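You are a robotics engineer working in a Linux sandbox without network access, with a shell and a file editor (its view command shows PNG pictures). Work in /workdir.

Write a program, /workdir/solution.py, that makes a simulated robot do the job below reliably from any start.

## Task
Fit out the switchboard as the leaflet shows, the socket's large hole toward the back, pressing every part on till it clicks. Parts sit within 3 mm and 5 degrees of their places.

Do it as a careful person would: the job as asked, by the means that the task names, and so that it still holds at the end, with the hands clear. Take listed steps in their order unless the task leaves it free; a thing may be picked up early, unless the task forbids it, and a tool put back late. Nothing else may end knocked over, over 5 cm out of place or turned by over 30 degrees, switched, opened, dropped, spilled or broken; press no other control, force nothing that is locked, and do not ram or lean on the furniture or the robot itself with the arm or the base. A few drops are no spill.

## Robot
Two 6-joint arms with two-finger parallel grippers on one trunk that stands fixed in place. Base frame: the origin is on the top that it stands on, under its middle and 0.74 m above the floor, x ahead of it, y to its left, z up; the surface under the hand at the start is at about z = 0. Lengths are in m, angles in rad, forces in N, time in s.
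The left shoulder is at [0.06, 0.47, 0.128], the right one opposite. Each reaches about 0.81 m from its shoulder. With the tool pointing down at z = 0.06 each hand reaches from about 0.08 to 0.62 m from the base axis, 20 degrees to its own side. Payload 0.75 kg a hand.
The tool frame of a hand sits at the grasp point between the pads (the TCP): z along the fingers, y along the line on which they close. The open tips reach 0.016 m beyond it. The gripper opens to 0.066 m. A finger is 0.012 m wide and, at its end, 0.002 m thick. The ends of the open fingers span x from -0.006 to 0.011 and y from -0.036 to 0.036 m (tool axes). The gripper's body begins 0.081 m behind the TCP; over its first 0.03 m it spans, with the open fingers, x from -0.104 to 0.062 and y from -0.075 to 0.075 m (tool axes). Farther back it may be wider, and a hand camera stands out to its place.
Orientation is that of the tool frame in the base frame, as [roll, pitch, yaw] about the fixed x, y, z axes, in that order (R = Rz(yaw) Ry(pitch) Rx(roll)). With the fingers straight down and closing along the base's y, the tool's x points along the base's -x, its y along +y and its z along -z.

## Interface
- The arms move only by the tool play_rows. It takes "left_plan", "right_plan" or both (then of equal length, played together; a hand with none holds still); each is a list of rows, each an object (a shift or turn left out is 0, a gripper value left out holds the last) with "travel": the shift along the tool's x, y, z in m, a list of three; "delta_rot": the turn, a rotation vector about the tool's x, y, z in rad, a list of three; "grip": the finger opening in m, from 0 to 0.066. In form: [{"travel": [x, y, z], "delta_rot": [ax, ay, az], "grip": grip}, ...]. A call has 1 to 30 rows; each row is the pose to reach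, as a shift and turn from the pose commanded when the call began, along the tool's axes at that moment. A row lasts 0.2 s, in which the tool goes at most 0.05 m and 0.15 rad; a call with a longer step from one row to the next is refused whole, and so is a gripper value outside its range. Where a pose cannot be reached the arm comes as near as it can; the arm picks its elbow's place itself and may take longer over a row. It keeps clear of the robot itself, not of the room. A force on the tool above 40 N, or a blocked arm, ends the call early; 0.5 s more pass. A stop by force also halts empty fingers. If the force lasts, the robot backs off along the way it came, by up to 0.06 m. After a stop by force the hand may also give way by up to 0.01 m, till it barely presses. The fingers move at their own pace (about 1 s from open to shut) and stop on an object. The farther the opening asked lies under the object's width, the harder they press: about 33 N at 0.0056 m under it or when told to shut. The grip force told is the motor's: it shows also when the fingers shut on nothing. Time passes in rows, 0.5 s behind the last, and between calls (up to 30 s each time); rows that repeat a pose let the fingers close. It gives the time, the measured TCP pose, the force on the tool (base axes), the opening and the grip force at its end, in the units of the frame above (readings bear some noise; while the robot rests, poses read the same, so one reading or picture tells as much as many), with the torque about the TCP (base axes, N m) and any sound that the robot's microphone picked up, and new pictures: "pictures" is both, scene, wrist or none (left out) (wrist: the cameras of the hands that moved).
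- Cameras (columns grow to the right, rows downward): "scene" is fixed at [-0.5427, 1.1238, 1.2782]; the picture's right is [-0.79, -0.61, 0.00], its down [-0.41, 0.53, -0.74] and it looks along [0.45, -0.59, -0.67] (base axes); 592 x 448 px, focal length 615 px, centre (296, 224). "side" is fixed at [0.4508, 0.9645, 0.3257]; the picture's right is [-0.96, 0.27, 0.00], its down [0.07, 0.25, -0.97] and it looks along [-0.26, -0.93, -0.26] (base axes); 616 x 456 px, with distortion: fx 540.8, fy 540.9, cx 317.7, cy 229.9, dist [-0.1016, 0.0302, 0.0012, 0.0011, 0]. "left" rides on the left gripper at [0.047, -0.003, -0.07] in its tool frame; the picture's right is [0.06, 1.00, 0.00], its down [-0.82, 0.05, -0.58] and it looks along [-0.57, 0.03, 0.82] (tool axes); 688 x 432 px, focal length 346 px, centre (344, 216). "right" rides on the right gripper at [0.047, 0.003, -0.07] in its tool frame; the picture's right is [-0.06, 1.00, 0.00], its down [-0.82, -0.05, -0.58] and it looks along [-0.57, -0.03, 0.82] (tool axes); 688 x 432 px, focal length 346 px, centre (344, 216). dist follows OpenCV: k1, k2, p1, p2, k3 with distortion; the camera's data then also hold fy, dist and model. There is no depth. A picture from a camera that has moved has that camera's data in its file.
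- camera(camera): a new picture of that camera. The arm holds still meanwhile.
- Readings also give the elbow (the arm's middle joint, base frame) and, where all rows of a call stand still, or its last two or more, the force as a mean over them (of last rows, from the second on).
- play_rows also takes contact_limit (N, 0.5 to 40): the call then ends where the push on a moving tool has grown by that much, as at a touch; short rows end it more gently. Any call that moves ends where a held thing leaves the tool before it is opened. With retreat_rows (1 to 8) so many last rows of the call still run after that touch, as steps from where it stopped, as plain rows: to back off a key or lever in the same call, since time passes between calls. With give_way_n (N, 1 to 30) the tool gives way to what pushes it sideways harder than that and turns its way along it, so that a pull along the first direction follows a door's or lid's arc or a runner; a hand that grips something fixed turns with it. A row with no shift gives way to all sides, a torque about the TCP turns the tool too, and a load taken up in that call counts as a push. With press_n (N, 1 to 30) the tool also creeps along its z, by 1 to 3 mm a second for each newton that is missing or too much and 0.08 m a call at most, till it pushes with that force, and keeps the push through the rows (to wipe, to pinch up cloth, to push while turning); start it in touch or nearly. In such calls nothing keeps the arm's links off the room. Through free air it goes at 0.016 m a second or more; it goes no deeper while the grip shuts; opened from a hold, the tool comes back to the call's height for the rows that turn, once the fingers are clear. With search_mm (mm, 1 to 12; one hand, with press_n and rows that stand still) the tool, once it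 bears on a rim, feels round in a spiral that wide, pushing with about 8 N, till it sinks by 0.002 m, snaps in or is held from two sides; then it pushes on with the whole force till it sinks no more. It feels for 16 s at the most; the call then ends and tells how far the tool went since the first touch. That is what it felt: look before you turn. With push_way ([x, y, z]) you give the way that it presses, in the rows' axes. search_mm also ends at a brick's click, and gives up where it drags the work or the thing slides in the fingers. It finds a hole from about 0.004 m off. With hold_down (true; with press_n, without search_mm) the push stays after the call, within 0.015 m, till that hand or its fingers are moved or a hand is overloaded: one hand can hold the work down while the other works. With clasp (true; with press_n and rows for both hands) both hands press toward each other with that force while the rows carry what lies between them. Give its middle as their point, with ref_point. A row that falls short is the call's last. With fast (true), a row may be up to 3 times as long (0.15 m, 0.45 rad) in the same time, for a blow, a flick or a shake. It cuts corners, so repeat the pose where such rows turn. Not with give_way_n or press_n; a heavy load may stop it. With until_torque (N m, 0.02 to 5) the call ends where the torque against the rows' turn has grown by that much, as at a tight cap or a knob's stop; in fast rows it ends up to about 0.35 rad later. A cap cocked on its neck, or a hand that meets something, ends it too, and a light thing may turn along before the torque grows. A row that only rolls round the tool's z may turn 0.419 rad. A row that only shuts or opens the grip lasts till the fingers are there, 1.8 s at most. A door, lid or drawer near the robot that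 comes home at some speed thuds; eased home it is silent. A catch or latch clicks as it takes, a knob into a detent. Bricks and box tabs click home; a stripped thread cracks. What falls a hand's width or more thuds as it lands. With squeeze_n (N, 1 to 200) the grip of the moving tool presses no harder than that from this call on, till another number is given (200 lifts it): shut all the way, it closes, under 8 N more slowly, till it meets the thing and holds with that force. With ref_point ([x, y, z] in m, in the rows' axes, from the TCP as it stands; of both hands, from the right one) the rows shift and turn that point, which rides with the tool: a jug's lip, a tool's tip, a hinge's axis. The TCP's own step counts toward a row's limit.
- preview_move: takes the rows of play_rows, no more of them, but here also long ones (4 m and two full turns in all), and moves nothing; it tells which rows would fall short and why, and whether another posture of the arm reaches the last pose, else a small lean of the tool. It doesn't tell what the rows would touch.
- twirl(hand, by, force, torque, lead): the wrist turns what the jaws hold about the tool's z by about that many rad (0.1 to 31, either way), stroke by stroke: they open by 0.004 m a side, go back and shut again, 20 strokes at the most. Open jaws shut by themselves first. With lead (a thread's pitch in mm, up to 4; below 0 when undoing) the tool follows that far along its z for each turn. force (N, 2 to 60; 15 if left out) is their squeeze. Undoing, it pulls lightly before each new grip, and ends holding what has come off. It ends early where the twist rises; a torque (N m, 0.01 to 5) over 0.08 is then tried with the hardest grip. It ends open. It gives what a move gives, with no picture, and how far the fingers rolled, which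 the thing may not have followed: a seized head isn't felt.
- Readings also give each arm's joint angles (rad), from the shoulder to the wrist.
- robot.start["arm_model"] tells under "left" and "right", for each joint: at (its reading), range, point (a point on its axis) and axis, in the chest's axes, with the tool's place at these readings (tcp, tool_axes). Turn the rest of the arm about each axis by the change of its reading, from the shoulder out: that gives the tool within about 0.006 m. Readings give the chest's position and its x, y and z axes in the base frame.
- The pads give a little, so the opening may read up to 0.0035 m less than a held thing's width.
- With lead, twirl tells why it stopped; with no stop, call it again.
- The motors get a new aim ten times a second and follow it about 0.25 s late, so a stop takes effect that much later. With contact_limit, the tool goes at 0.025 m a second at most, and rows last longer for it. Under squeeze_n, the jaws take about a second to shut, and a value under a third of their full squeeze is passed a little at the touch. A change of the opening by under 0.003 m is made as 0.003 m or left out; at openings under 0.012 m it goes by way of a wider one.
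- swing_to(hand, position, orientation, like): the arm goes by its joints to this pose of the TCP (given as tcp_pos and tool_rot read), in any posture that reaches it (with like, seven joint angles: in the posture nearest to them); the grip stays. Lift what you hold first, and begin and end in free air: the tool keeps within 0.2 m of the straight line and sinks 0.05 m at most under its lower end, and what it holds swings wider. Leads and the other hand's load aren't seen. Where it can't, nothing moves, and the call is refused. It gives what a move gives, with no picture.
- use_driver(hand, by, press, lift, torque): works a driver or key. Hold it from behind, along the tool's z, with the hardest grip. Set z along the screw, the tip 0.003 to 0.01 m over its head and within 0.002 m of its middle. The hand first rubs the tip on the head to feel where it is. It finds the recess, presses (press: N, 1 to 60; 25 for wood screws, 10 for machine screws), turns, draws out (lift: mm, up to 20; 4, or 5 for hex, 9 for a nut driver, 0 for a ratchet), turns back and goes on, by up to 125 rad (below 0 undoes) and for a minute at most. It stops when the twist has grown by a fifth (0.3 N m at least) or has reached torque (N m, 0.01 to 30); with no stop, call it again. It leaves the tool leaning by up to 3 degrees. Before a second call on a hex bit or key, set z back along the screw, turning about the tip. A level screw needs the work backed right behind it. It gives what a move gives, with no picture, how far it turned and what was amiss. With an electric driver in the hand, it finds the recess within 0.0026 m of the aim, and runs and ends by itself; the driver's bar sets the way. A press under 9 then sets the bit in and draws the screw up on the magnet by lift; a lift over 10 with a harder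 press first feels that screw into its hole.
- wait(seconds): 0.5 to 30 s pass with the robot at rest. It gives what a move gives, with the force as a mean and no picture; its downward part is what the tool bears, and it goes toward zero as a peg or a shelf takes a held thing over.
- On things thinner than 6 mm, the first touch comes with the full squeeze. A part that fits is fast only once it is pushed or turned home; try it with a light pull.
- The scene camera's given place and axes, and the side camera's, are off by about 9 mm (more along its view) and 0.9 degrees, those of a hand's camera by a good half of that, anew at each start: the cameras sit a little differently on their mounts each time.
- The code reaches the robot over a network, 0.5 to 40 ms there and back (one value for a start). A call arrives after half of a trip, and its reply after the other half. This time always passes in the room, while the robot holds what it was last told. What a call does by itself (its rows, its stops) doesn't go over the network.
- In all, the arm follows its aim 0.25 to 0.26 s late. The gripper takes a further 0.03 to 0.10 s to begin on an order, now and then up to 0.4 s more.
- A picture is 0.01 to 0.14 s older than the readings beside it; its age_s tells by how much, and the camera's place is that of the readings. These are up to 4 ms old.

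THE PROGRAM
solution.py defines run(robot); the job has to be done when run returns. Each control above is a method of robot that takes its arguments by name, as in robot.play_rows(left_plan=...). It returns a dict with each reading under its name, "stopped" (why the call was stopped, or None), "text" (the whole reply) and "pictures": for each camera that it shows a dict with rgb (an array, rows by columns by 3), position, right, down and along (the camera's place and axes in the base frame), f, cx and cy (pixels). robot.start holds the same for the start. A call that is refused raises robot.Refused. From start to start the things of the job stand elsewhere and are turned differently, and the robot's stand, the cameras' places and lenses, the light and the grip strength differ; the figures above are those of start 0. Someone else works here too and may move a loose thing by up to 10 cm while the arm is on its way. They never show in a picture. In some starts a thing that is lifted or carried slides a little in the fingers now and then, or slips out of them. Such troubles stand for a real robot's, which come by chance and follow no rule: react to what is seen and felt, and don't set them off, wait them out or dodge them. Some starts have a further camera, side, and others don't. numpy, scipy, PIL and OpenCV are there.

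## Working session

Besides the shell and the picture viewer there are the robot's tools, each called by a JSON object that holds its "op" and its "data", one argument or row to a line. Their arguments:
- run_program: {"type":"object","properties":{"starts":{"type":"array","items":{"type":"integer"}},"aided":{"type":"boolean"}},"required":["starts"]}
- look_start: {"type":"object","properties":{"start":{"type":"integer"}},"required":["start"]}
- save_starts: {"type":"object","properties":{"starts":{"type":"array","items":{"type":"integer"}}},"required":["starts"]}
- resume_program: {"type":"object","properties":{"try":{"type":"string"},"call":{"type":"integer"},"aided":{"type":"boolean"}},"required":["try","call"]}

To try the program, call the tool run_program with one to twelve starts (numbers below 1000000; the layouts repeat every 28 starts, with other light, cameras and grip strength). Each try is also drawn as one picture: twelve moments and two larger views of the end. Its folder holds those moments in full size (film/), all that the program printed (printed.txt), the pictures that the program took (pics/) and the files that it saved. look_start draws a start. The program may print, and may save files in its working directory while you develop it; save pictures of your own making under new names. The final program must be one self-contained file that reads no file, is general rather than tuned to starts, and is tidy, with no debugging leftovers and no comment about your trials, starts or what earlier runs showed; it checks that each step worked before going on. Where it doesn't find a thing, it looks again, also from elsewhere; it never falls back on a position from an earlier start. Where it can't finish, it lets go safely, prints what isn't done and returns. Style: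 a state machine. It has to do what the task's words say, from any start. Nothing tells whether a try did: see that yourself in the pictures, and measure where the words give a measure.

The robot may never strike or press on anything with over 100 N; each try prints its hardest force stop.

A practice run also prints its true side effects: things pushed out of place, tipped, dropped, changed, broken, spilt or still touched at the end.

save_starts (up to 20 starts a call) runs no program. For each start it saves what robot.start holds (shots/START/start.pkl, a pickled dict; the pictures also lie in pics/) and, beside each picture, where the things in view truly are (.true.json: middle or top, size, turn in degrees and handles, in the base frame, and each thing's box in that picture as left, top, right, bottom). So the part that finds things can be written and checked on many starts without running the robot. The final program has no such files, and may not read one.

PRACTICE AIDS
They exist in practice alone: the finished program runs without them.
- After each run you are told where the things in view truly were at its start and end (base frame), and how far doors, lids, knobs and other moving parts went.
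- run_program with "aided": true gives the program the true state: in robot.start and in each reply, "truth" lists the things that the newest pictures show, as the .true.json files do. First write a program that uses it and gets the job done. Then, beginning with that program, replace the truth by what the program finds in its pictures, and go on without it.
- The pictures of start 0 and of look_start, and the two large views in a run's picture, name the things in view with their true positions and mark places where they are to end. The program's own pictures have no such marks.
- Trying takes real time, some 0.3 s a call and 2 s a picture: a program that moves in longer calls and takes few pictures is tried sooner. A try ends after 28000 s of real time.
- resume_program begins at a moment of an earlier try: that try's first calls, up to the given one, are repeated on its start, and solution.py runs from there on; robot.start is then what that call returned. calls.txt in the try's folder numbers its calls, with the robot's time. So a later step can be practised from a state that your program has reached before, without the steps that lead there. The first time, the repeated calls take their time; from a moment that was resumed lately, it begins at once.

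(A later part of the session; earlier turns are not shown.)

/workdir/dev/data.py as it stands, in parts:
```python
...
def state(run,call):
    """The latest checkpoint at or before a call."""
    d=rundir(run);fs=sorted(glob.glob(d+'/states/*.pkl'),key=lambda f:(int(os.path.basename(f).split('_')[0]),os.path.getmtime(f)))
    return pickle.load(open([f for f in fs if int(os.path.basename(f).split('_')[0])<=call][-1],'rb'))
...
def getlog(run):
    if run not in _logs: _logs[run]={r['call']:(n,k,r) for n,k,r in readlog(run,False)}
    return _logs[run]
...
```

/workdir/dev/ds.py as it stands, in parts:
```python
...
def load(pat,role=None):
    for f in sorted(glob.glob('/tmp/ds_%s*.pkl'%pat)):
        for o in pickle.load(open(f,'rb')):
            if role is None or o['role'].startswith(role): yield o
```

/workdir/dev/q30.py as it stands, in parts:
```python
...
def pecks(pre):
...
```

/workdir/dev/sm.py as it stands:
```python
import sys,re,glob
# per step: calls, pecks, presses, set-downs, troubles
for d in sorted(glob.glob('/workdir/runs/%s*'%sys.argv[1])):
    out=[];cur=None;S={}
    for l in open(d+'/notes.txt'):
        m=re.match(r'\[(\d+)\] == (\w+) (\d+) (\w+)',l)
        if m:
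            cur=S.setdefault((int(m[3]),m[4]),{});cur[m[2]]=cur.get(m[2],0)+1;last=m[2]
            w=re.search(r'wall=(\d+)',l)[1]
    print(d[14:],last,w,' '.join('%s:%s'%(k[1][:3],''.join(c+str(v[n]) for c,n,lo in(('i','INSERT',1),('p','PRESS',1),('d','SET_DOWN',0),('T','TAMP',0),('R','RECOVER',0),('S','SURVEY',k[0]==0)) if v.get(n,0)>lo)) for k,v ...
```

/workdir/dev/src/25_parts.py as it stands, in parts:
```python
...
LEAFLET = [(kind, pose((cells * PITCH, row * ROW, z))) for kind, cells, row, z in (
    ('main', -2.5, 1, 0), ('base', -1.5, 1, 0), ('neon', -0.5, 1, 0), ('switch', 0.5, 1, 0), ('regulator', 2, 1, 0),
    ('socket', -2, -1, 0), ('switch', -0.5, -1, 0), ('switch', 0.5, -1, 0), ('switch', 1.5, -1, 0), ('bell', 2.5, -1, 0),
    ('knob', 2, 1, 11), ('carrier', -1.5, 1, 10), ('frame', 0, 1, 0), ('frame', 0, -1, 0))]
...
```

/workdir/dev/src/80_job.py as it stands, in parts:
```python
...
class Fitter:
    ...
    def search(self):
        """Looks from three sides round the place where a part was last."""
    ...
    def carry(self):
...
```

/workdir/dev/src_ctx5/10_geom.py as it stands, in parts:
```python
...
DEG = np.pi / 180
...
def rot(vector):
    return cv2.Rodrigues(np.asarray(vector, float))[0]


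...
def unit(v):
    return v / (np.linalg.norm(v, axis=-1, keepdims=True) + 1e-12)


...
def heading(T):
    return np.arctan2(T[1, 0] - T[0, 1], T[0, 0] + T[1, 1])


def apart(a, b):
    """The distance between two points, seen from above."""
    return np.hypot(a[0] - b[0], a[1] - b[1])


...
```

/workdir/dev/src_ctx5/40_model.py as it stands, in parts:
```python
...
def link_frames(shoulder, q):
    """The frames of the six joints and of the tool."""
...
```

View /tmp/a.png

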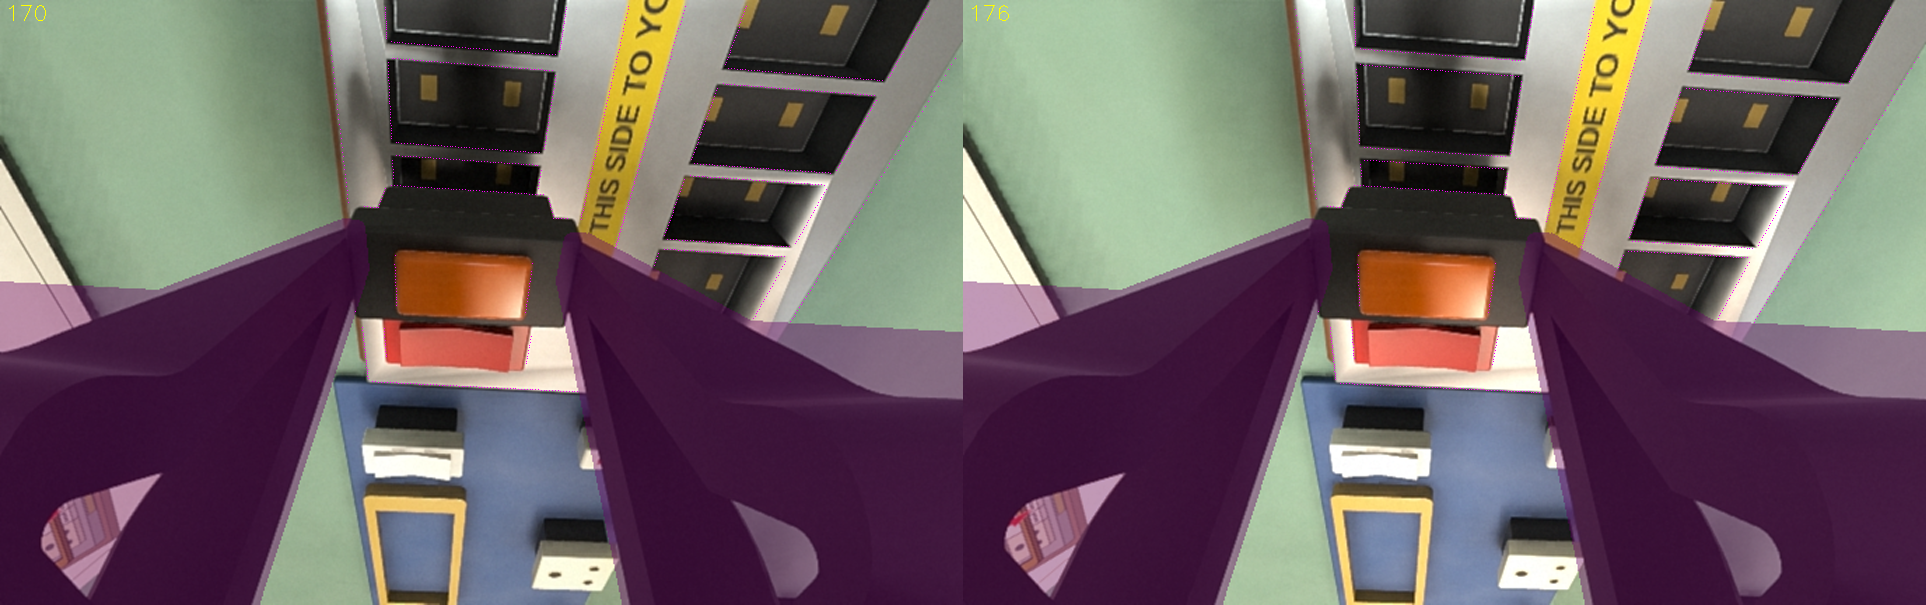

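```bash
cd /workdir/dev; python3 sm.py 019; grep -h -B3 unclicked ../runs/019*/notes.txt | grep -E "unclicked" | cut -c1-100 | head -50
```

```text
019_start1 FINISH 1716 mai: bas: neo:i2 swi: reg: soc: swi:d2 swi:i3d1 swi:d1 bel:i4 kno: car: fra: fra:
019_start10 PRESS 1911 mai:i6p2d2 bas:i2 neo:R1 swi: reg: soc: swi:d1 swi: swi:d2 bel: kno:i3 car:i9
019_start11 FINISH 1795 mai:d1R2 bas:i3 neo:i2 swi: reg: soc: swi:d2 swi: swi: bel: kno:i2 car: fra:i7T1 fra:
019_start12 INSERT 1914 mai:i3 bas: neo:T1 swi: reg:d1R6 soc:i3R1 swi: swi:i2 swi:d1 bel: kno: car: fra: fra:
019_start13 INSERT 1905 mai:d1R1 bas:i5p4 neo:i3 swi:i2p2 reg: soc:i16d1R1 swi:d1 swi:i2 swi: bel: kno: car:
019_start15 FINISH 1286 mai:d2 bas:i2 neo: swi:R4 reg:d1 soc:R18
019_start21 PICK 1903 mai:d1 bas:i2 neo: swi:i23p14d2R2 reg:i7d3R7 soc: swi:
019_start4 PICK 1922 mai: bas:i2 neo:i5 swi:i18p11d1R1 reg: soc:i2 swi:d1 swi:i2 swi:i2 bel: kno:d1 car:R4
019_start5 INSERT 1901 mai: bas:i3 neo:i3 swi: reg: soc: swi:d1 swi: swi:d2 bel: kno: car:i23d2R2
019_start6 FINISH 1669 mai:d2 bas:i2 neo:i3 swi: reg: soc: swi:d2 swi:i2 swi: bel: kno: car: fra:i3 fra:
019_start8 PRESS 1908 mai: bas: neo:i3 swi:d1 reg: soc:R1 swi:d2R1 swi: swi:i10d1 bel:i12d1R1 kno: car:
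019_start9 FINISH 1583 mai: bas:i2 neo: swi:d1R1 reg: soc: swi: swi: swi: bel: kno:d1 car: fra: fra:
[142]    unclicked [ 0.5  0.9  9.  -0.8 -0.1 -0.2]
[271]    unclicked [ 0.2 -0.   0.1  0.  -0.2  0.2]
[594]    unclicked [ 0.3 -0.2  0.8  0.2 -0.1  0.4]
[171]    unclicked [ 0.1  0.2  1.1 -1.9 -0.  -0. ]
[191]    unclicked [ 0.1  0.3  9.8  1.6 -0.3  0.2]
[202]    unclicked [ 0.2  0.4 10.   1.2 -0.1 -0.2]
[213]    unclicked [ 0.1  0.3 10.   1.5 -0.  -0. ]
[297]    unclicked [ 0.2  0.2  8.7 -0.9 -0.2 -0.1]
[206]    unclicked [ 0.3 -0.3  8.9  0.  -0.3  0.1]
[217]    unclicked [ 0.3 -0.5  8.6  0.  -0.1 -0.1]
[228]    unclicked [ 0.3 -0.4  9.9 -0.5 -0.2  0. ]
[240]    unclicked [ 0.3 -0.3  9.7  0.5 -0.2 -0.2]
[269]    unclicked [ 0.3 -0.1 10.6  0.6 -0.2  0.1]
[280]    unclicked [ 0.3 -0.4  9.6 -0.3 -0.2  0. ]
[322]    unclicked [ 0.1 -0.4  8.6 -0.  -0.2 -0.1]
[334]    unclicked [ 0.4 -0.5  8.5  0.2 -0.5 -0. ]
[352]    unclicked [ 0.4 -0.3  8.8  0.3 -0.2 -0.2]
[363]    unclicked [ 0.3 -0.4  8.8  0.3 -0.3 -0. ]
[374]    unclicked [ 0.4 -0.5  8.6  0.3 -0.2 -0. ]
[385]    unclicked [ 0.4 -0.4  8.6  0.3 -0.1  0.1]
[408]    unclicked [-0.1 -0.4  8.6  0.1 -0.3 -0.1]
[211]    unclicked [ 0.2 -0.2  9.   0.2 -0.2  0.1]
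[222]    unclicked [ 0.2 -0.3  8.9 -0.1 -0.2 -0.1]
[233]    unclicked [ 0.2 -0.2 10.5  0.4 -0.   0. ]
[244]    unclicked [ 0.2 -0.3  8.9  0.5 -0.3  0.1]
[255]    unclicked [ 0.2 -0.3  8.9  0.4 -0.1 -0.3]
[278]    unclicked [-0.2 -0.4  8.9  1.2 -0.3  0.1]
[295]    unclicked [-0.1 -0.4  8.8  0.6 -0.2  0.1]
[331]    unclicked [ 0.2 -0.3  8.6  0.4 -0.   0.1]
[342]    unclicked [ 0.2 -0.3  9.3  0.3 -0.2 -0.1]
[359]    unclicked [ 0.3 -0.2  8.7  0.1  0.1  0.2]
```

```bash
cd /workdir/dev; cat > q31.py <<'E'
from data import *
from q30 import pecks
P=[]
for pre in ('019','023'):
    for p in pecks(pre):
        if p['run']=='023_start16' and p['step']==4: continue
        s=state(p['run'],p['call']-1);B=s['bench']['box'];a=s['arms'][p['arm']=='right']
        seat=carry(B,LEAFLET[p['step']][1][:3,3]);r=unit((seat-a['shoulder'])*(1,1,0));t=np.cross(Z,r)
        R=rot(Z*heading(B));lean=2*DEG*(pre=='023' and p['step'] in (1,2,3,4,6,7,8,9))
        p['r']=(R.T@r)[:2];p['fbox']=(R.T@p['frm'][:3])[:2]-(15*lean,0);p['obox']=p['off'][:2]-(15*lean,0);p['lean']=lean;p['dist']=apart(seat,a['shoulder'])
        p['ok']=p['off'][2]<{'knob':5.5,'carrier':7.2,'frame':6.8}.get(p['kind'],12);p['toolx']=np.sign((link_frames(a['shoulder'],a['q'])[-1][:3,0])@R[:,0])
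        P.append(p)
pickle.dump(P,open('/tmp/pecks.pkl','wb'))
E
python3 q31.py; cat > q32.py <<'E'
import pickle,numpy as np
np.set_printoptions(suppress=True,precision=2,linewidth=170)
P=[p for p in pickle.load(open('/tmp/pecks.pkl','rb')) if p['step']<10 and p['off'][2]<19]
def rt(p,v): r=p['r'];return np.array([v@r,v@(-r[1],r[0])])
F=np.array([rt(p,p['fbox']-p['aside']) for p in P]);ok=np.array([p['ok'] for p in P])
print(len(P),'from-aim radial,tangential',F.mean(0),F.std(0))
O=np.array([rt(p,p['obox']-p['aside']) for p in P]);print('fail landing-aim',O[~ok].mean(0),O[~ok].std(0),'ok',O[ok].mean(0),O[ok].std(0))
print('corr from vs landing (fail)',[np.corrcoef(F[~ok,k],O[~ok,k])[0,1] for k in (0,1)])
G=np.array([rt(p,p['fbox']) for p in P]);A=np.array([rt(p,p['aside']) for p in P])
for name,V in (('from',G),('aim',A)):
  for k in (0,1):
    e=[-9,-1.5,-.9,-.45,-.1,.1,.45,.9,1.5,9];print(name,'rt'[k],' '.join('%.2f(%d)'%(ok[m].mean() if m.any() else 0,m.sum()) for a,b in zip(e,e[1:]) for m in [(V[:,k]>=a)&(V[:,k]<b)]))
for arm in ('left','right'):
  for lean in (0,1):
    Q=[p for p in P if p['arm']==arm and (p['lean']>0)==lean and not p['ok']]
    print(arm,lean,len(Q));print(np.histogram([p['obox'][0] for p in Q if abs(p['obox'][1])<.8],np.arange(-3,3.1,.5))[0],np.histogram([p['obox'][1] for p in Q if abs(p['obox'][0])<.6],np.arange(-3,3.1,.5))[0])
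for lo,hi in ((0,.45),(.45,.5),(.5,.55),(.55,.7)):
    m=np.array([lo*1e3<=p['dist']<hi*1e3 for p in P]);print(lo,m.sum(),ok[m].mean(),O[m&~ok].mean(0))
E
python3 q32.py
```

```text
358 from-aim radial,tangential [0.19 0.02] [0.88 1.11]
fail landing-aim [ 0.78 -0.07] [1.14 1.21] ok [ 0.13 -0.  ] [0.36 0.41]
corr from vs landing (fail) [np.float64(0.7366590610156957), np.float64(0.8551907744552941)]
from r 0.38(8) 0.76(33) 0.84(37) 0.73(55) 0.72(39) 0.65(71) 0.30(46) 0.38(40) 0.07(29)
from t 0.27(15) 0.51(47) 0.50(60) 0.66(53) 0.61(33) 0.70(53) 0.62(42) 0.55(38) 0.41(17)
aim r 0.00(2) 0.33(3) 0.43(21) 0.50(48) 0.69(223) 0.33(40) 0.36(11) 0.00(9) 0.00(1)
aim t 0.00(2) 0.30(10) 0.64(11) 0.46(50) 0.66(218) 0.44(48) 0.43(14) 0.25(4) 0.00(1)
left 0 49
[ 0  0  1  1  0  9 11  1  3  4  1  3] [0 0 0 0 0 9 4 8 1 2 1 0]
left 1 47
[ 0  1  0  0  0  2 11 10  6  3  0  0] [0 0 0 0 3 4 4 4 3 0 0 1]
right 0 50
[0 1 0 1 3 7 1 1 0 1 0 0] [0 1 0 0 0 1 4 4 1 1 0 2]
right 1 8
[0 1 0 0 1 0 1 0 0 0 0 0] [0 0 0 0 0 1 0 0 2 0 0 0]
0 11 0.9090909090909091 [ 0.54 -0.16]
0.45 112 0.6696428571428571 [ 1.22 -0.38]
0.5 190 0.5105263157894737 [0.52 0.04]
0.55 45 0.4888888888888889 [1.13 0.01]
```

```bash
cd /workdir/dev; cat > q33.py <<'E'
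import pickle,numpy as np
np.set_printoptions(suppress=True,precision=1,linewidth=170)
P=[p for p in pickle.load(open('/tmp/pecks.pkl','rb')) if p['step']<10]
for p in P:
    if p['edges'] and (p['edges'][0][2]>6): print(p['run'],p['step'],p['arm'],p['toolx'],p['off'],p['F'],*p['edges'])
print('edge0 z',np.histogram([p['edges'][0][2] for p in P if p['edges']],np.arange(1,10.1,.5))[0])
for arm in ('left','right'):
  for tx in (-1,1):
    for lean in (0,1):
      Q=[p for p in P if p['arm']==arm and p['toolx']==tx and (p['lean']>0)==lean]
      if Q: print(arm,tx,lean,len(Q),'%.2f'%np.mean([p['ok'] for p in Q]),np.histogram([p['off'][2] for p in Q],np.arange(7,18.1,.5))[0],np.mean([p['obox'] for p in Q if p['ok']],0).round(2).tolist())
E
python3 q33.py; grep -h -A3 "== PRESS" ../runs/019_start{1,6,9,11}/notes.txt | grep "push 0" | awk '{print $0}' | sed 's/.*push 0//' | cut -c1-70 | head -40
```

```text
023_start14 1 right -1.0 [ 0.2 -0.6  9.4] [0.9 3.3 3.9] [-0.3 -0.1  6.1]
023_start14 2 left 1.0 [ 0.4 -0.6  9.8] [-0.6  1.7  3.4] [ 0.2 -0.2  7.8] [ 0.4 -0.1  8.4] [ 0.5 -0.1  8.7]
023_start14 2 left 1.0 [ 0.4 -0.3  9.4] [-3.7  5.7  3.5] [ 0.4 -0.2  9. ] [0.6 0.  8.8] [ 0.6 -0.1 10.2]
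023_start14 2 left 1.0 [ 0.3 -0.2  8.6] [ 2.8 -2.4  8.7] [ 0.3 -0.3  8.4] [ 0.4 -0.2  8.6] [ 0.6 -0.2  9.2]
023_start14 2 left 1.0 [0.2 0.  9.6] [-2.2  2.6  3.2] [0.7 0.1 7.7] [0.6 0.1 8.6] [0.7 0.2 8.5]
023_start14 2 left 1.0 [ 0.4 -0.6 10.6] [0.  0.1 4.4] [ 0.2 -0.   6.2]
023_start17 1 right -1.0 [ 0.1  0.4 11.4] [ 6.6 10.7  1.2] [ 0.2  0.3 11. ] [ 0.2  0.6 10.9] [ 0.8  0.3 11.2]
023_start17 1 right -1.0 [-0.2  0.3 10.5] [0.5 0.2 5.8] [0.1 0.5 6.5]
023_start18 1 left -1.0 [ 0.5 -0.2 11.2] [ 0.7 -1.8  5.6] [0.4 0.1 6.5]
023_start19 1 right -1.0 [ 0.6  0.6 11.2] [-0.1  1.8  5.4] [0.5 0.6 7.1] [0.6 0.5 6.6]
023_start19 7 right 1.0 [ 0.5  0.5 11.3] [-0.5  0.   5.4] [0.9 0.4 6.8]
023_start22 1 right -1.0 [ 0.3  0.2 11.3] [-0.1  0.   6.4] [0.4 0.4 6.8]
023_start22 7 left 1.0 [0.2 0.1 9.7] [0.8 2.8 4.3] [-0.1  0.2  8.3] [-0.   0.1  6. ]
023_start24 1 right -1.0 [-0.2  0.2  7.7] [-0.1  1.   2.2] [0.1 0.4 6.5]
023_start26 1 right -1.0 [ 0.4  0.2 11.7] [ 6.5 11.7  0.2] [0.1 0.  6.1]
023_start26 2 left 1.0 [0.2 0.3 9.5] [ 0.7 -0.3  6.4] [0.3 0.4 6.4]
023_start26 9 right 1.0 [ 2.1  0.4 11. ] [ 0.1 -1.4  4.7] [2.1 0.2 6.1]
edge0 z [ 0  0  0  2  0  1  4  8 11  9  6  5  1  2  2  0  1  0]
left -1 0 77 0.62 [ 1  1  4  5  9  8 10  7  2  1  2  0  5  4  2  0  2  2  2  4  4  1] [0.18, -0.13]
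left -1 1 10 0.80 [0 0 0 0 1 1 3 1 1 1 0 0 2 0 0 0 0 0 0 0 0 0] [0.25, 0.09]
left 1 0 40 0.50 [0 0 0 2 1 3 9 4 0 1 5 6 5 1 2 0 0 0 0 0 1 0] [-0.2, 0.27]
left 1 1 61 0.26 [ 0  0  0  2  2  4  6  1  1  0  0  8 12 11 11  2  1  0  0  0  0  0] [-0.21, -0.04]
right -1 0 72 0.64 [ 0  1  3  6 10  8 11  2  2  3  5  3  3  5  3  2  2  0  0  0  1  0] [-0.01, 0.14]
right -1 1 22 0.77 [0 1 1 2 2 2 2 2 4 1 0 0 1 1 0 0 3 0 0 0 0 0] [-0.31, 0.16]
right 1 0 65 0.57 [1 0 0 0 5 9 9 7 5 1 0 0 2 4 6 9 0 3 1 1 0 0] [-0.15, 0.01]
right 1 1 19 0.63 [0 1 0 0 2 3 4 0 2 0 0 0 0 1 0 2 0 0 0 0 0 0] [-0.22, 0.03]
 [ 0.3 -0.2 10.1 -0.   0.1 -0. ] [-2.2  2.9  7.8]
 [ 0.3 -0.2 10.4  0.2  0.1  0.1] [-3.1 -6.8  4.8]
 [ 0.2  0.6  6.2 -0.1 -0.1  0.2] [ 2.2 -3.5  4.1]
 [ 0.4  0.4  5.   0.  -0.1  0.2] [ 0.4 -0.2  6.6]
 [-0.2 -0.1  6.3  0.4 -0.1  0.3] [1.8 3.1 4.4]
 [-0.  -0.   5.3  0.4 -0.3  0.3] [-0.2 -1.   7.8]
 [ 0.3  0.2  3.3 -0.  -0.2 -0.1] [1.5 1.4 1.7]
 [ 0.4  0.5  2.2  0.1 -0.2 -0.1] [ 0.2 -0.5 10.9]
 [ 0.2 -0.1  4.7  0.1  0.   0.3] [ 0.6 -1.1  2.6]
 [ 0.   0.2  1.1 -0.  -0.   0.3] [ 1.5 -0.9  6.9]
 [ 0.   0.2  1.1 -0.  -0.   0.3] [ 1.  -1.2  8.9]
 [-0.1  0.   6.  -0.1  0.   0.1] [-0.9  0.9  3.1]
 [ 0.1 -0.3  4.9  0.1  0.   0.1] [-0.1  1.3  7.2]
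 [-0.1 -0.5  6.  -0.2 -0.4  0.4] [0.  0.7 5.3]
 [ 0.1 -0.5  4.8 -0.2 -0.4  0.4] [ 0.6 -0.3  6.2]
 [-0.7  0.5  8.4  0.3 -0.3  0.1] [-0.9 -1.9  6.4]
 [ 0.3 -1.4  6.4  0.  -0.2 -0.1] [-1.3 -0.6  6.4]
 [ 0.2 -1.6  4.8  0.1 -0.4 -0. ] [ 0.   0.5 11.3]
 [ 0.2 -1.3  4.2  0.1 -0.4 -0. ] [ 0.1 -0.3 14.1]
 [ 0.5  0.3  0.1 -0.1 -0.1  0.1] [ 0.5 -1.5  5.5]
 [ 0.7 -0.2  6.  -0.4 -0.2 -0. ] [-3.3  4.5  7.5]
 [ 0.4 -0.9  0.9 -0.5  0.2 -0.1] [ 0.6 -1.  10.6]
 [-0.4 -1.   0.4 -0.  -0.  -0.2] [ 0.3 -1.6  3. ]
 [-0.4 -1.  -0.  -0.  -0.  -0.2] [ 0.7 -1.9  5.2]
 [ 0.5 -0.   9.2 -0.1 -0.  -0. ] [-1.6  2.6  8.3]
 [ 0.3  0.1  6.8  0.1 -0.1  0.2] [-0.8 -0.7  7.5]
 [ 0.3  0.1  6.3  0.1 -0.1  0.2] [-3.3 -5.4  7.6]
 [ 0.3 -0.1  7.7 -0.  -0.4 -0. ] [ 0.9 -1.   5. ]
 [ 0.4 -0.   5.8 -0.1 -0.3 -0. ] [-0.9  2.2  5.2]
 [ 0.4  0.1  5.3 -0.1 -0.3 -0. ] [-1.3  0.4  7.7]
 [ 0.   0.9  5.6  0.1  0.  -0. ] [0.7 1.9 5.7]
 [ 0.2  0.5  4.8  0.1 -0.1 -0. ] [-1.5 -0.8  9.6]
 [ 0.4  0.3  6.2 -0.1 -0.   0. ] [-0.1  0.6  2.9]
 [ 0.5  0.3  1.8 -0.3  0.2 -0.1] [-1.6 -1.4  3.4]
 [ 0.2  0.3  1.  -0.2  0.2 -0.1] [ 0.2 -0.9 10.3]
 [-0.3 -0.   4.6  0.1 -0.1  0.1] [ 0.1 -0.9  1.4]
 [ 0.1  0.1  1.3  0.1  0.  -0.1] [-0.3  2.1  8.7]
 [ 0.1  0.1  1.2  0.1  0.  -0.1] [-1.1  1.7 11.8]
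 [ 0.2  0.5  7.9 -0.2 -0.2 -0.2] [-0.3 -0.9  4.7]
 [ 0.4  0.5  5.9 -0.2 -0.2 -0.1] [-1.   0.9  8.5]
```

```bash
cd /workdir/dev; awk '/== CHOOSE 3 /{f=1} /== CHOOSE 5 /{f=0} f' ../runs/023_start26/notes.txt | tail -n 75 | cut -c1-180
```

```text
[301]    hold [-0.2 -0.1  0.  -0.1 -0.   0.1] 0.79 | true regulator [-7.7 -4.7  0.3] t0 y-145
[301] == ALIGN 4 regulator right t=0 wall=617
[303]    hold [ 0.  -0.  -0.2 -0.1 -0.   0.1] 0.83 | true regulator [-8.4 -3.   0.3] t1 y90
[303]    box [-0.6 -0.6  0.1 -0.   0.3 -0.1] 0.93
[306]    FORCED DROP regulator 0.0
[306] == INSERT 4 regulator right t=599 wall=626
[307] TROUBLE the regulator has left the fingers
[307] == RECOVER 4 regulator right t=600 wall=627
[309]    LOST at [338.  -39.6  87.3]
[309] == SEARCH 4 regulator right t=603 wall=629
[316]    loose socket(260,271 t5 0.72) frame(356,302 t1 0.49) frame(408,-360 t1 0.43) switch(354,159 t4 0.82) switch(393,-145 t72 0.73) switch(207,413 t80 0.66) bell(261,-184 t4 0.
[316] == SEARCH_BOX 4 regulator right t=0 wall=642
[318]    box [ 1.   0.4 -0.1 -0.   0.2  0. ] 0.80
[318]    strays (341,-30,56 t42 0.54 0.93 136263) (341,-30,55 t42 0.55 0.93 136151) (341,-30,55 t42 0.54 0.93 136114) (341,-30,56 t42 0.54 0.93 135889) | true regulator [-9.1 -3.6 
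[320]    box [-0.4  0.2  0.3 -0.1  0.1  0.1] 0.86
[320]    strays (341,-30,56 t42 0.54 0.93 136263) (341,-30,55 t42 0.55 0.93 136151) (341,-30,55 t42 0.54 0.93 136114) (341,-30,56 t42 0.54 0.93 135889) | true regulator [-9.1 -3.6 
[322]    box [ 0.2 -0.6  0.  -0.   0.4 -0.1] 0.83
[322]    strays (341,-30,56 t42 0.54 0.93 136263) (341,-30,55 t42 0.55 0.93 136151) (341,-30,55 t42 0.54 0.93 136114) (341,-30,56 t42 0.54 0.93 135889) | true regulator [-9.1 -3.6 
[322] == CHOOSE 4 regulator right t=0 wall=676
[322] == INSPECT 4 regulator right t=0 wall=676
[324]    examine regulator t59 17977 0.50; regulator t5 26542 0.46; regulator t52 31405 0.55; regulator t0 31653 0.47; regulator t42 109825 0.96;
[324]    close regulator [341.1 -30.7  56.9] tilt 42 share 0.39 met 0.96 | true regulator [-9.1 -3.3  0.1] t43 y25
[326]    square 0.730 0.562 view 43 heading 34 | true regulator [-9.1 -3.3  0.1] t43 y25
[326]    plan cost 6.9 (here 3.9, direct 6.9)
[326] == PICK 4 regulator right t=0 wall=688
[328]    second look [-0.4  1.  -0.2  1.1 -1.  -0.4] 0.93
[331]    at grasp [ 0.8 -0.8 -0.9 -0.3 -0.  -0.1] 56.0
[332]    width 43.8 45.0
[333] == CARRY 4 regulator right t=673 wall=697
[334]    hold [ 0.1 -0.  -0.5 -0.   1.4  0.1] 0.88 | true regulator [-8.8 -4.4  0.6] t43 y25
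[334] == ALIGN 4 regulator right t=0 wall=700
[337]    hold [ 0.1 -0.  -0.1 -0.1  0.3 -0.1] 0.87 | true regulator [-7.5 -2.8  0.7] t1 y-90
[337]    box [-1.  -0.5  0.3 -0.1  0.4 -0. ] 0.94
[337] == INSERT 4 regulator right t=0 wall=708
[339]    hold [ 0.1 -0.1 -0.  -0.   0.1 -0.1] 0.83 | true regulator [-7.6 -2.9  0.5] t1 y-90
[339]    box [ 0.2  0.3 -0.2 -0.   0.4 -0.1] 0.93
[342]    peck [0. 0.] [0.1 0.4 8.4] from [-0.1 -0.4 16.9  1.9  0.2 -0. ] [-0.7  1.4  2. ]
[343]    edge 0 [0.  0.  4.8] [1.8 1.9 2.2]
[344] == PRESS 4 regulator right t=691 wall=716
[345]    push 0 [ 0.2  0.4  1.1  0.3 -0.2 -0. ] [ 1.3  2.  12.3]
[346]    push 4 [ 0.2  0.4  1.2  0.3 -0.2 -0. ] [-2.2 -3.3 10.4]
[347]    push 8 [ 0.2  0.3  1.1  0.4 -0.2 -0.2] [-2.  -3.2 11.3]
[348]    heard snap
[348]    push 12 [ 0.2  0.   0.2  0.2 -0.1 -0.1] [-1.1 -4.2 14.5]
[352] == VERIFY 4 regulator right t=699 wall=724
[354]    box [ 0.3 -0.1  0.2 -0.   0.4  0. ] 0.93
[354]    seated [ 0.1  0.  -0.1  0.6 -0.1 -0.1] 0.94 | true regulator [-8.1 -2.6  0.9] t0 y-90
[354] == CHOOSE 4 regulator right t=0 wall=726
[354] == INSPECT 5 socket right t=0 wall=726
[358]    examine socket t6 132750 0.73; socket t0 275287 0.99;
[358]    close socket [257.9 269.4  18.9] tilt 0 share 0.79 met 0.99 | true socket [-4.9 -2.4  0.1] t0 y-90
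[358]    plan cost 3.0 (here 0.6, direct 3.0)
[358] == PICK 5 socket left t=0 wall=734
[360]    second look [-0.1 -0.1 -0.9 -0.5  0.3 -0.1] 0.96
[363]    at grasp [ 1.2  0.5 -1.5 -0.1 -0.1  0.2] 59.0
[364]    width 43.8 45.0
[365] == CARRY 5 socket left t=723 wall=742
[366]    hold [ 0.1  0.1 -2.  -0.1 -0.2  0.1] 0.93 | true socket [-4.2 -3.1  0.1] t0 y-90
[366] == ALIGN 5 socket left t=0 wall=743
[368]    hold [ 0.1  0.1 -0.2 -0.1 -0.1  0.2] 0.91 | true socket [-7.1 -2.7 -1.2] t1 y-90
[368]    box [ 0.6  0.3  0.  -0.1  0.2 -0.2] 0.79
[371]    FORCED DROP socket 0.0
[371] == INSERT 5 socket left t=733 wall=753
[372] TROUBLE the socket has left the fingers
[372] == RECOVER 5 socket left t=735 wall=755
[374]    LOST at [262.   51.2  83.2]
[374] == SEARCH 5 socket left t=738 wall=756
[381]    loose frame(356,302 t1 0.49) frame(408,-360 t1 0.43) switch(354,159 t4 0.82) switch(393,-145 t72 0.73) switch(207,413 t80 0.66) bell(261,-184 t4 0.77) knob(302,-416 t19 0.
[381] == SEARCH_BOX 5 socket left t=0 wall=767
[383]    box [-0.1 -0.2  0.5 -0.1  0.3  0.2] 0.77
[383]    strays (275,40,52 t0 0.60 0.99 137803) (275,40,52 t0 0.60 0.99 137801) (275,40,52 t0 0.60 0.99 137800) (275,40,52 t0 0.60 0.99 137799) | true socket [-7.8 -1.9 -1.2] t0 y-
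[385]    box [-0.   0.7  0.5 -0.1  0.2  0. ] 0.82
[385]    strays (275,41,52 t0 0.82 0.96 188377) (275,41,52 t0 0.82 0.96 188350) (275,41,52 t0 0.82 0.96 188221) (275,41,52 t0 0.82 0.96 188160) | true socket [-7.8 -2.6 -1.2] t0 y-
[387]    box [ 0.3 -0.7  0.7 -0.1  0.  -0.1] 0.81
[387]    strays (276,41,51 t0 0.77 0.84 188937) (275,41,52 t0 0.82 0.96 188377) (275,41,52 t0 0.82 0.96 188350) (275,41,52 t0 0.82 0.96 188221) | true socket [-8.3 -2.2 -0.7] t0 y-
```

```bash
cd /workdir/dev; cat > q34.py <<'E'
from data import *
run=sys.argv[1];name=sys.argv[2];L=getlog(run);last=None
for c,(n,k,r) in L.items():
    for t in r.get('truth',[]):
        if name in t['name']:
            p=np.array(t['centre'])*1e3
            if last is None or np.linalg.norm(p-last)>2.5: print(c,p,t['tilt'],t['yaw'])
            last=p
E
python3 q34.py 023_start26 'fan reg' | tail -12; awk '/== CHOOSE 7 /{f=1} /== CHOOSE 9 /{f=0} f' ../runs/023_start26/notes.txt | grep -vE "strays|hold|box \[|peck|examine" | cut -c1-170 | head -120
```

```text
335 [326. -35.  92.] 5 -70.0
336 [333. -38.  90.] 1 -90.0
338 [330. -38.  69.] 1 -90.0
340 [330. -38.  63.] 1 -90.0
341 [331. -39.  57.] 1 -90.0
342 [331. -38.  49.] 1 -90.0
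343 [331. -38.  45.] 1 -90.0
675 [333. -39.  90.] 2 -92.0
677 [ 338. -251.   91.] 69 -50.0
679 [ 339. -252.   51.] 57 -54.0
680 [ 333. -241.   50.] 75 -53.0
682 [ 350. -270.   24.] 0 -60.0
[544] == CHOOSE 7 switch left t=0 wall=1046
[544] == INSPECT 8 switch left t=0 wall=1046
[548]    close switch [ 391.7 -143.6   16.3] tilt 84 share 0.81 met 0.87 | true switch [-7.7 -2.4  0.7] t84 y150
[548]    plan cost 33.1 (here 0.5, direct inf)
[548] == PICK 8 switch right t=0 wall=1068
[550]    second look [0.1 0.1 0.3 1.5 2.2 0.3] 0.94
[553]    at grasp [ 0.9  0.3 -0.7  0.2 -0.1 -0.2] 59.0
[554]    width 43.8 45.0
[555] == CARRY 8 switch right t=1077 wall=1079
[556] == SET_DOWN 8 switch right t=0 wall=1080
[560]    put down [ 0.3 -0.2 -0.2  0.1 -0.1 -0. ] [ 0.9 -0.1 12.2]
[564] == INSPECT 8 switch right t=1088 wall=1090
[566]    close switch [ 345.5 -230.5   16.8] tilt 84 share 0.84 met 0.87 | true switch [-7.5 -2.5  0.2] t84 y120
[566]    plan cost 20.2 (here 2.3, direct inf)
[566] == PICK 8 switch right t=0 wall=1104
[568]    second look [ 0.5 -0.2  0.6 -1.9 -1.2  0.2] 0.96
[571]    at grasp [ 0.7 -1.2 -1.2 -0.2 -0.2 -0.3] 59.0
[572]    width 43.8 45.0
[573] == CARRY 8 switch right t=1113 wall=1116
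[574] == SET_DOWN 8 switch right t=0 wall=1117
[579]    put down [ 1.1  3.   1.2  0.6 -0.4  0.2] [-5.8 -2.9  8.5]
[583] == INSPECT 8 switch right t=1129 wall=1131
[586]    close switch [ 331.3 -163.3   20.2] tilt 0 share 0.91 met 0.99 | true switch [-8.3 -2.7 -0.2] t0 y-59
[586]    plan cost 3.2 (here 0.5, direct 3.2)
[586] == PICK 8 switch right t=0 wall=1135
[588]    second look [-0.1  0.2 -0.1 -0.1 -0.   0. ] 0.98
[591]    at grasp [ 0.7  1.2 -2.3 -0.   0.1 -0. ] 59.0
[592]    width 43.8 45.0
[593] == CARRY 8 switch right t=1148 wall=1143
[594] == ALIGN 8 switch right t=0 wall=1145
[599]    FORCED DROP switch 0.0
[599] == INSERT 8 switch right t=1160 wall=1154
[600] TROUBLE the switch has left the fingers
[600] == RECOVER 8 switch right t=1162 wall=1155
[602]    LOST at [263.1 -22.6  85.7]
[602] == SEARCH 8 switch right t=1165 wall=1157
[608]    loose frame(356,302 t1 0.49) frame(408,-360 t1 0.43) bell(261,-184 t4 0.77) knob(302,-416 t19 0.62) carrier(294,418 t93 0.68)
[608] == SEARCH_BOX 8 switch right t=0 wall=1165
[614] == CHOOSE 8 switch right t=0 wall=1182
[614] == INSPECT 8 switch right t=0 wall=1182
[616]    close switch [338.2  -5.   55.3] tilt 18 share 0.33 met 0.65 | true switch [ -7.2   1.  -18.3] t0 y-90
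[616]    plan cost 5.1 (here 2.4, direct 5.1)
[616] == PICK 8 switch right t=0 wall=1186
[618]    second look [-0.6  4.1 -2.2 -3.6 -2.2 -3.4] 0.91
[621]    at grasp [ 0.2  0.6 -1.1 -0.1 -0.1  0.1] 59.0
[622]    width 0.0 45.0
[623] TROUBLE the fingers did not close on the switch as they should
[623] == RECOVER 8 switch right t=1214 wall=1196
[625] == CHOOSE 8 switch right t=1217 wall=1198
[625] == INSPECT 8 switch right t=1217 wall=1198
[627]    nothing ('switch', np.float64(0.9267858242144772))
[627] TROUBLE the switch is not where it was seen
[627] == RECOVER 8 switch right t=0 wall=1202
[629] == SEARCH 8 switch right t=1225 wall=1204
[636]    loose frame(356,302 t1 0.49) frame(408,-360 t1 0.43) bell(261,-184 t4 0.77) knob(302,-416 t19 0.62) carrier(294,418 t93 0.68)
[636] == SEARCH_BOX 8 switch right t=0 wall=1214
[642] == CHOOSE 8 switch right t=0 wall=1233
[642] == INSPECT 8 switch right t=0 wall=1233
[644]    close switch [341.4  -2.8  55.2] tilt 49 share 0.27 met 0.60 | true switch [-10.4  -1.2 -18.2] t0 y-90
[644]    plan cost 6.8 (here 3.7, direct 6.8)
[644] == PICK 8 switch right t=0 wall=1237
[647]    second look [ 1.1  1.6  2.  -4.7  4.2  1.3] 0.69
[650]    at grasp [-0.1 -1.2 -0.5  0.   0.  -0.3] 59.0
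[651]    width 0.0 45.0
[652] TROUBLE the fingers did not close on the switch as they should
[652] == RECOVER 8 switch right t=1280 wall=1248
[654] == CHOOSE 8 switch right t=1283 wall=1250
[654] == INSPECT 8 switch right t=1283 wall=1250
[656]    close switch [351.5 -13.9  58.4] tilt 52 share 0.18 met 0.64 | true switch [-20.5   9.9 -21.4] t0 y-90
[656]    plan cost 24.2 (here 4.7, direct inf)
[656] == PICK 8 switch right t=0 wall=1263
[658]    second look [-1.1  0.  -0.9  0.7 -3.   0.5] 0.53
[661]    at grasp [ 0.2 -0.7 -2.3 -0.1  0.  -0.2] 36.1
[662]    width 0.0 22.1
[663] TROUBLE the fingers did not close on the switch as they should
[663] == RECOVER 8 switch right t=1310 wall=1276
[665] == CHOOSE 8 switch right t=1312 wall=1278
[665] == INSPECT 8 switch right t=1312 wall=1278
[667]    close switch [340.3  -2.5  51.5] tilt 56 share 0.33 met 0.79 | true switch [ -9.3  -1.5 -14.5] t0 y-90
[667]    plan cost 10.3 (here 7.1, direct 10.3)
[667] == PICK 8 switch right t=0 wall=1283
[670]    second look [ 1.3  1.9 -2.5  0.4  3.8 -2.3] 0.49
[673]    at grasp [ 0.9 -0.9 -1.4 -0.2 -0.2 -0.2] 59.0
[674]    width 44.1 45.0
[675]    heard pop, pop
[675] == CARRY 8 switch right t=1334 wall=1296
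[676] == SET_DOWN 8 switch right t=0 wall=1307
[680]    put down [-2.4  5.5  0.6  0.6 -0.1  0.5] [-1.4  1.5  8.3]
[684] == INSPECT 8 switch right t=1358 wall=1331
[686]    close switch [ 337.1 -233.6   16.4] tilt 84 share 0.89 met 0.83 | true switch [-8.1 -2.4  0.6] t84 y-60
[686]    plan cost 20.6 (here 2.5, direct inf)
[686] == PICK 8 switch right t=0 wall=1347
[688]    second look [-0.5  0.3  0.5  0.4  0.5  0.2] 0.95
[691]    at grasp [-0.1 -1.6 -1.5 -0.  -0.2  0.2] 59.0
[692]    width 43.8 45.0
[693] == CARRY 8 switch right t=1387 wall=1362
[694] == SET_DOWN 8 switch right t=0 wall=1363
[699]    put down [ 1.1 -1.4 -0.2 -0.2 -0.3  0.4] [-2.6 -0.5 13. ]
[703] == INSPECT 8 switch right t=1404 wall=1379
[705]    close switch [ 281.1 -308.2   20.1] tilt 0 share 0.94 met 0.99 | true switch [-8.1 -2.8 -0.1] t0 y150
[705]    plan cost 3.4 (here 0.7, direct 3.4)
[705] == PICK 8 switch right t=0 wall=1385
[707]    second look [-0.1  0.   0.6 -0.1 -0.1  0. ] 0.98
[710]    at grasp [-0.3  0.1 -0.2 -0.   0.1  0.2] 59.0
[711]    width 43.8 45.0
[712] == CARRY 8 switch right t=1421 wall=1393
[713] == ALIGN 8 switch right t=0 wall=1394
[715] == INSERT 8 switch right t=0 wall=1402
[721]    edge 0 [0.1 0.  4.6] [1.8 5.  7.9]
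[722] == PRESS 8 switch right t=1437 wall=1415
[723]    push 0 [-0.2  0.1  3.7  0.2 -0.3 -0.2] [-1.  -2.1 12.5]
[724]    push 4 [-0.2  0.1  3.3  0.2 -0.3 -0.2] [-2.3 -6.6 13. ]
[725]    heard snap
[725]    push 8 [-0.2  0.3 -0.8  0.3 -0.2 -0.2] [ 1.2  0.  12.4]
[729] == VERIFY 8 switch right t=1445 wall=1425
[731]    seated [ 0.3 -0.  -1.3  0.   0.  -0. ] 0.88 | true switch [-8.  -3.7  0.2] t0 y-92
[731] == CHOOSE 8 switch right t=0 wall=1427
[731] == INSPECT 9 bell right t=0 wall=1427
[733]    close bell [ 261.3 -184.5   21.1] tilt 0 share 0.77 met 0.99 | true bell [-8.3 -3.5 -0.1] t0 y-90
[733]    plan cost 3.1 (here 0.4, direct 3.1)
```

```bash
cd /workdir/dev; cat > q35.py <<'E'
import re,glob,numpy as np
for d in sorted(glob.glob('/workdir/runs/02[0-3]*')):
    try: L=open(d+'/notes.txt').read().split('\n')
    except: continue
    for i,l in enumerate(L):
        m=re.search(r'\[(\d+)\]\s+close (\w+) \[(.*?)\] tilt (\d+) share (\S+) met (\S+) \| true (\w+) \[(.*?)\] t(\d+)',l)
        if m:
            p=np.array(m[3].split(),float);e=np.array(m[8].split(),float)
            if p[2]>33 or float(m[5])<0.45 or m[2]!=m[7]:
                nxt=[x for x in L[i+1:i+12] if 'TROUBLE' in x or '== ALIGN' in x or '== SET_DOWN' in x][:1]
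                print(d[14:],m[1],m[2],p.round().astype(int),'t'+m[4],m[5],m[6],'|',m[7],e.round().astype(int),'t'+m[9],(nxt or [''])[0][6:50])
E
python3 q35.py
```

```text
023_start14 497 switch [318 -13  51] t0 0.68 0.97 | switch [0 0 1] t0 == ALIGN 3 switch right t=0 wall=888
023_start14 559 regulator [346 -44  54] t0 0.65 0.95 | regulator [0 0 2] t0 == ALIGN 4 regulator right t=0 wall=1008
023_start14 744 switch [255   0  36] t84 0.30 0.65 | switch [ 0 18  1] t0 TROUBLE no grip on the switch leads to its p
023_start14 803 switch [335  -9  58] t0 0.35 0.62 | switch [ -4   5 -21] t0 TROUBLE the fingers did not close on the swi
023_start14 816 switch [332  -6  52] t44 0.26 0.66 | switch [ -1   2 -15] t0 TROUBLE the switch does not lie as it seemed
023_start14 891 switch [344 -17  64] t50 0.34 0.68 | switch [-13  13 -27] t0 TROUBLE the switch does not lie as it seemed
023_start14 918 switch [242  10  54] t60 0.26 0.72 | switch [ 13   8 -17] t0 TROUBLE the switch does not lie as it seemed
023_start14 930 switch [244  10  58] t67 0.33 0.65 | switch [ 12   8 -21] t0 TROUBLE the switch does not lie as it seemed
023_start14 948 knob [93 44 20] t106 0.81 0.70 | switch [-4  2 -6] t180 TROUBLE from near by, that is the knob
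023_start14 983 knob [81 44 19] t97 0.85 0.65 | switch [ 8  2 -5] t180 TROUBLE from near by, that is the knob
023_start14 1006 switch [320 -19  60] t32 0.34 0.66 | regulator [ 11 -19 -19] t0  TROUBLE the fingers did not close on the sw
023_start14 1017 switch [319 -34  47] t10 0.33 0.72 | regulator [12 -4 -6] t0  TROUBLE the fingers did not close on the sw
023_start14 1028 switch [331 -26  52] t0 0.34 0.53 | regulator [  0 -12 -11] t0  TROUBLE the fingers did not close on the sw
023_start14 1039 switch [341 -20  58] t35 0.33 0.73 | regulator [-10 -18 -17] t0  TROUBLE the fingers did not close on the sw
023_start14 1090 knob [82 44 21] t105 0.80 0.67 | switch [ 7  2 -7] t180  TROUBLE from near by, that is the knob
023_start16 175 base [325  22  50] t0 0.41 0.78 | base [0 0 1] t0 == ALIGN 1 base left t=0 wall=452
023_start16 267 switch [332 -34  65] t111 0.27 0.66 | switch [  3  -1 -21] t143 TROUBLE no grip on the switch leads to its p
023_start16 311 switch [327 -39  44] t142 0.27 0.63 | switch [8 4 0] t143 TROUBLE no grip on the switch leads to its p
023_start16 315 switch [321 -37  56] t180 0.22 0.70 | switch [ 14   2 -12] t143 TROUBLE no grip on the switch leads to its p
023_start17 139 main [326  67  52] t0 0.82 0.97 | main [ 1 -2  0] t0 == ALIGN 0 main left t=0 wall=371
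023_start17 372 regulator [273 -11  55] t0 0.57 0.82 | regulator [ 1 -1  1] t0 == ALIGN 4 regulator right t=0 wall=740
023_start17 556 switch [335  10  56] t0 0.23 0.86 | switch [  0  -5 -19] t0 TROUBLE the fingers did not close on the swi
023_start17 669 switch [342  -2  55] t6 0.27 0.69 | switch [ -7   7 -18] t0 TROUBLE the fingers did not close on the swi
023_start17 737 switch [324   5  49] t4 0.36 0.79 | switch [ 10   0 -12] t0 TROUBLE the fingers did not close on the swi
023_start17 799 switch [344  -5  53] t0 0.29 0.59 | switch [ -9  10 -16] t0 TROUBLE the fingers did not close on the swi
023_start17 830 switch [315 -11  56] t15 0.40 0.58 | switch [ 20  15 -18] t1 TROUBLE the fingers did not close on the swi
023_start17 841 switch [323 -11  62] t32 0.33 0.63 | regulator [ 12 -19 -21] t0 TROUBLE the fingers did not close on the swi
023_start18 93 main [290 120  22] t58 0.44 0.90 | main [-3  0  2] t58 == SET_DOWN 0 main left t=0 wall=271
023_start18 175 base [351  29  48] t84 0.42 0.89 | base [-5 -2  1] t84 == SET_DOWN 1 base right t=0 wall=460
023_start18 646 frame [381 398   8] t0 0.38 0.84 | frame [ 1 -3  1] t4 == ALIGN 13 frame left t=0 wall=1192
023_start18 681 frame [278 -35  53] t7 0.46 0.84 | frame [-6 -1  2] t6 == ALIGN 13 frame right t=0 wall=1262
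023_start19 68 main [319 419  14] t81 0.30 0.95 | main [-6 -2  0] t84 = SET_DOWN 0 main left t=0 wall=206
023_start19 183 neon [314  12  52] t0 0.23 0.91 | neon [-10   0   0] t0 == ALIGN 2 neon left t=0 wall=427
023_start19 328 regulator [341 -49  53] t83 0.33 0.77 | regulator [-10   0   0] t84 == SET_DOWN 4 regulator right t=0 wall=684
023_start19 507 switch [264  17  48] t28 0.64 0.91 | switch [-10   1   2] t28 == ALIGN 6 switch left t=0 wall=983
023_start19 571 switch [262 -43  52] t0 0.75 0.93 | switch [-10   0   0] t0 == ALIGN 7 switch right t=0 wall=1085
023_start19 873 frame [279 -12  46] t8 0.43 0.73 | frame [-11  -6   5] t13 TROUBLE no grip on the frame leads to its pl
023_start19 877 frame [279 -11  45] t7 0.43 0.77 | frame [-11  -7   6] t13 TROUBLE no grip on the frame leads to its pl
023_start19 881 frame [279 -14  45] t10 0.43 0.78 | frame [-11  -4   6] t13 TROUBLE no grip on the frame leads to its pl
023_start19 885 frame [279 -12  44] t10 0.47 0.64 | frame [-11  -6   7] t13 TROUBLE no grip on the frame leads to its pl
023_start19 925 frame [278 -14  47] t12 0.43 0.75 | frame [-10  -4   4] t13 TROUBLE no grip on the frame leads to its pl
023_start19 929 frame [278 -17  48] t12 0.37 0.80 | frame [-10  -1   2] t13 TROUBLE no grip on the frame leads to its pl
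023_start19 933 frame [278 -10  43] t0 0.43 0.62 | frame [-10  -8   8] t13 TROUBLE no grip on the frame leads to its pl
023_start19 937 frame [279 -14  46] t11 0.39 0.73 | frame [-11  -4   6] t13 TROUBLE no grip on the frame leads to its pl
023_start19 978 frame [279 -18  51] t14 0.55 0.80 | frame [-11   0   0] t13 TROUBLE no grip on the frame leads to its pl
023_start19 982 frame [279 -18  51] t14 0.58 0.85 | frame [-11   0   0] t13 TROUBLE no grip on the frame leads to its pl
023_start19 985 frame [279 -12  48] t9 0.46 0.72 | frame [-11  -6   3] t13 TROUBLE no grip on the frame leads to its pl
023_start19 989 frame [279 -17  49] t13 0.40 0.80 | frame [-11  -1   2] t13 TROUBLE no grip on the frame leads to its pl
023_start22 265 regulator [ 316 -102   56] t0 0.57 0.94 | regulator [-6  2  0] t0 == ALIGN 4 regulator right t=0 wall=597
023_start22 375 switch [283 -82  52] t0 0.68 0.89 | switch [-5  1  0] t0 == ALIGN 6 switch right t=0 wall=750
023_start22 487 switch [277 -97  52] t0 0.67 0.98 | switch [-6  2  0] t0 == ALIGN 8 switch right t=0 wall=924
023_start22 687 frame [ 372 -432    9] t1 0.34 0.84 | frame [0 4 0] t5 == ALIGN 12 frame right t=0 wall=1262
023_start24 161 neon [432 -14  11] t84 0.33 0.83 | neon [-3  0  0] t84 == SET_DOWN 2 neon left t=0 wall=404
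023_start24 270 switch [330 -40  53] t143 0.16 0.72 | neon [  0  58 -16] t1 TROUBLE no grip on the switch leads to its p
023_start24 328 switch [251  51  48] t173 0.22 0.68 | base [ 80 -10 -12] t0 TROUBLE no grip on the switch leads to its p
023_start24 488 regulator [397 -52  24] t76 0.40 0.61 | regulator [-3  1 -2] t75 TROUBLE no grip on the regulator leads to it
023_start24 604 switch [393 -41  15] t84 0.50 0.74 | regulator [  1 -10   7] t75 TROUBLE from near by, that is the switch
023_start24 622 switch [391 -50  16] t84 0.65 0.73 | regulator [ 3 -1  6] t75 TROUBLE from near by, that is the switch
023_start26 324 regulator [341 -31  57] t42 0.39 0.96 | regulator [-9 -3  0] t43 == ALIGN 4 regulator right t=0 wall=700
023_start26 389 socket [276  42  52] t0 0.78 0.96 | socket [-8 -3 -1] t0 == ALIGN 5 socket left t=0 wall=807
023_start26 489 switch [266   8  53] t0 0.64 0.94 | switch [-9 -2 -1] t0 == ALIGN 6 switch left t=0 wall=983
023_start26 616 switch [338  -5  55] t18 0.33 0.65 | switch [ -7   1 -18] t0 TROUBLE the fingers did not close on the swi
023_start26 644 switch [341  -3  55] t49 0.27 0.60 | switch [-10  -1 -18] t0 TROUBLE the fingers did not close on the swi
023_start26 656 switch [352 -14  58] t52 0.18 0.64 | switch [-20  10 -21] t0 TROUBLE the fingers did not close on the swi
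023_start26 667 switch [340  -2  52] t56 0.33 0.79 | switch [ -9  -2 -14] t0 == SET_DOWN 8 switch right t=0 wall=1307
023_start26 846 knob [332  -8  52] t90 0.69 0.65 | neon [ -2  22 -14] t1 TROUBLE the fingers did not close on the kno
023_start26 859 knob [336  -9  61] t89 0.72 0.72 | neon [ -6  23 -23] t1 TROUBLE the knob does not lie as it seemed t
023_start26 871 knob [339  -8  55] t90 0.71 0.64 | neon [ -9  22 -17] t1 TROUBLE the fingers did not close on the kno
023_start26 906 knob [331 -49  47] t118 0.81 0.69 | knob [ -7  -2 -11] t136 TROUBLE no grip on the knob leads to its pla
023_start26 910 knob [332 -49  48] t120 0.78 0.63 | knob [ -8  -2 -12] t136 TROUBLE no grip on the knob leads to its pla
023_start26 914 knob [331 -48  42] t136 0.84 0.61 | knob [-7 -3 -6] t136 TROUBLE no grip on the knob leads to its pla
023_start26 918 knob [332 -48  44] t126 0.78 0.79 | knob [-8 -3 -8] t136 TROUBLE no grip on the knob leads to its pla
023_start26 962 knob [332 -48  55] t160 0.83 0.53 | knob [ -8  -3 -19] t136 TROUBLE no grip on the knob leads to its pla
023_start26 966 knob [330 -48  47] t149 0.86 0.53 | knob [ -6  -3 -11] t136 TROUBLE no grip on the knob leads to its pla
023_start26 970 knob [332 -47  46] t141 0.84 0.63 | knob [ -8  -4 -10] t136 TROUBLE no grip on the knob leads to its pla
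023_start26 974 knob [332 -49  45] t124 0.81 0.70 | knob [-8 -2 -9] t136 TROUBLE no grip on the knob leads to its pla
023_start26 989 carrier [ 374 -290   11] t109 0.63 0.64 | regulator [-24  20  13] t0 TROUBLE from near by, that is the carrier
023_start26 993 carrier [ 344 -264   14] t22 0.67 0.56 | regulator [ 6 -6 10] t0 TROUBLE from near by, that is the carrier
023_start26 997 carrier [ 359 -255   12] t91 0.40 0.62 | regulator [ -9 -15  12] t0 TROUBLE from near by, that is the carrier
```

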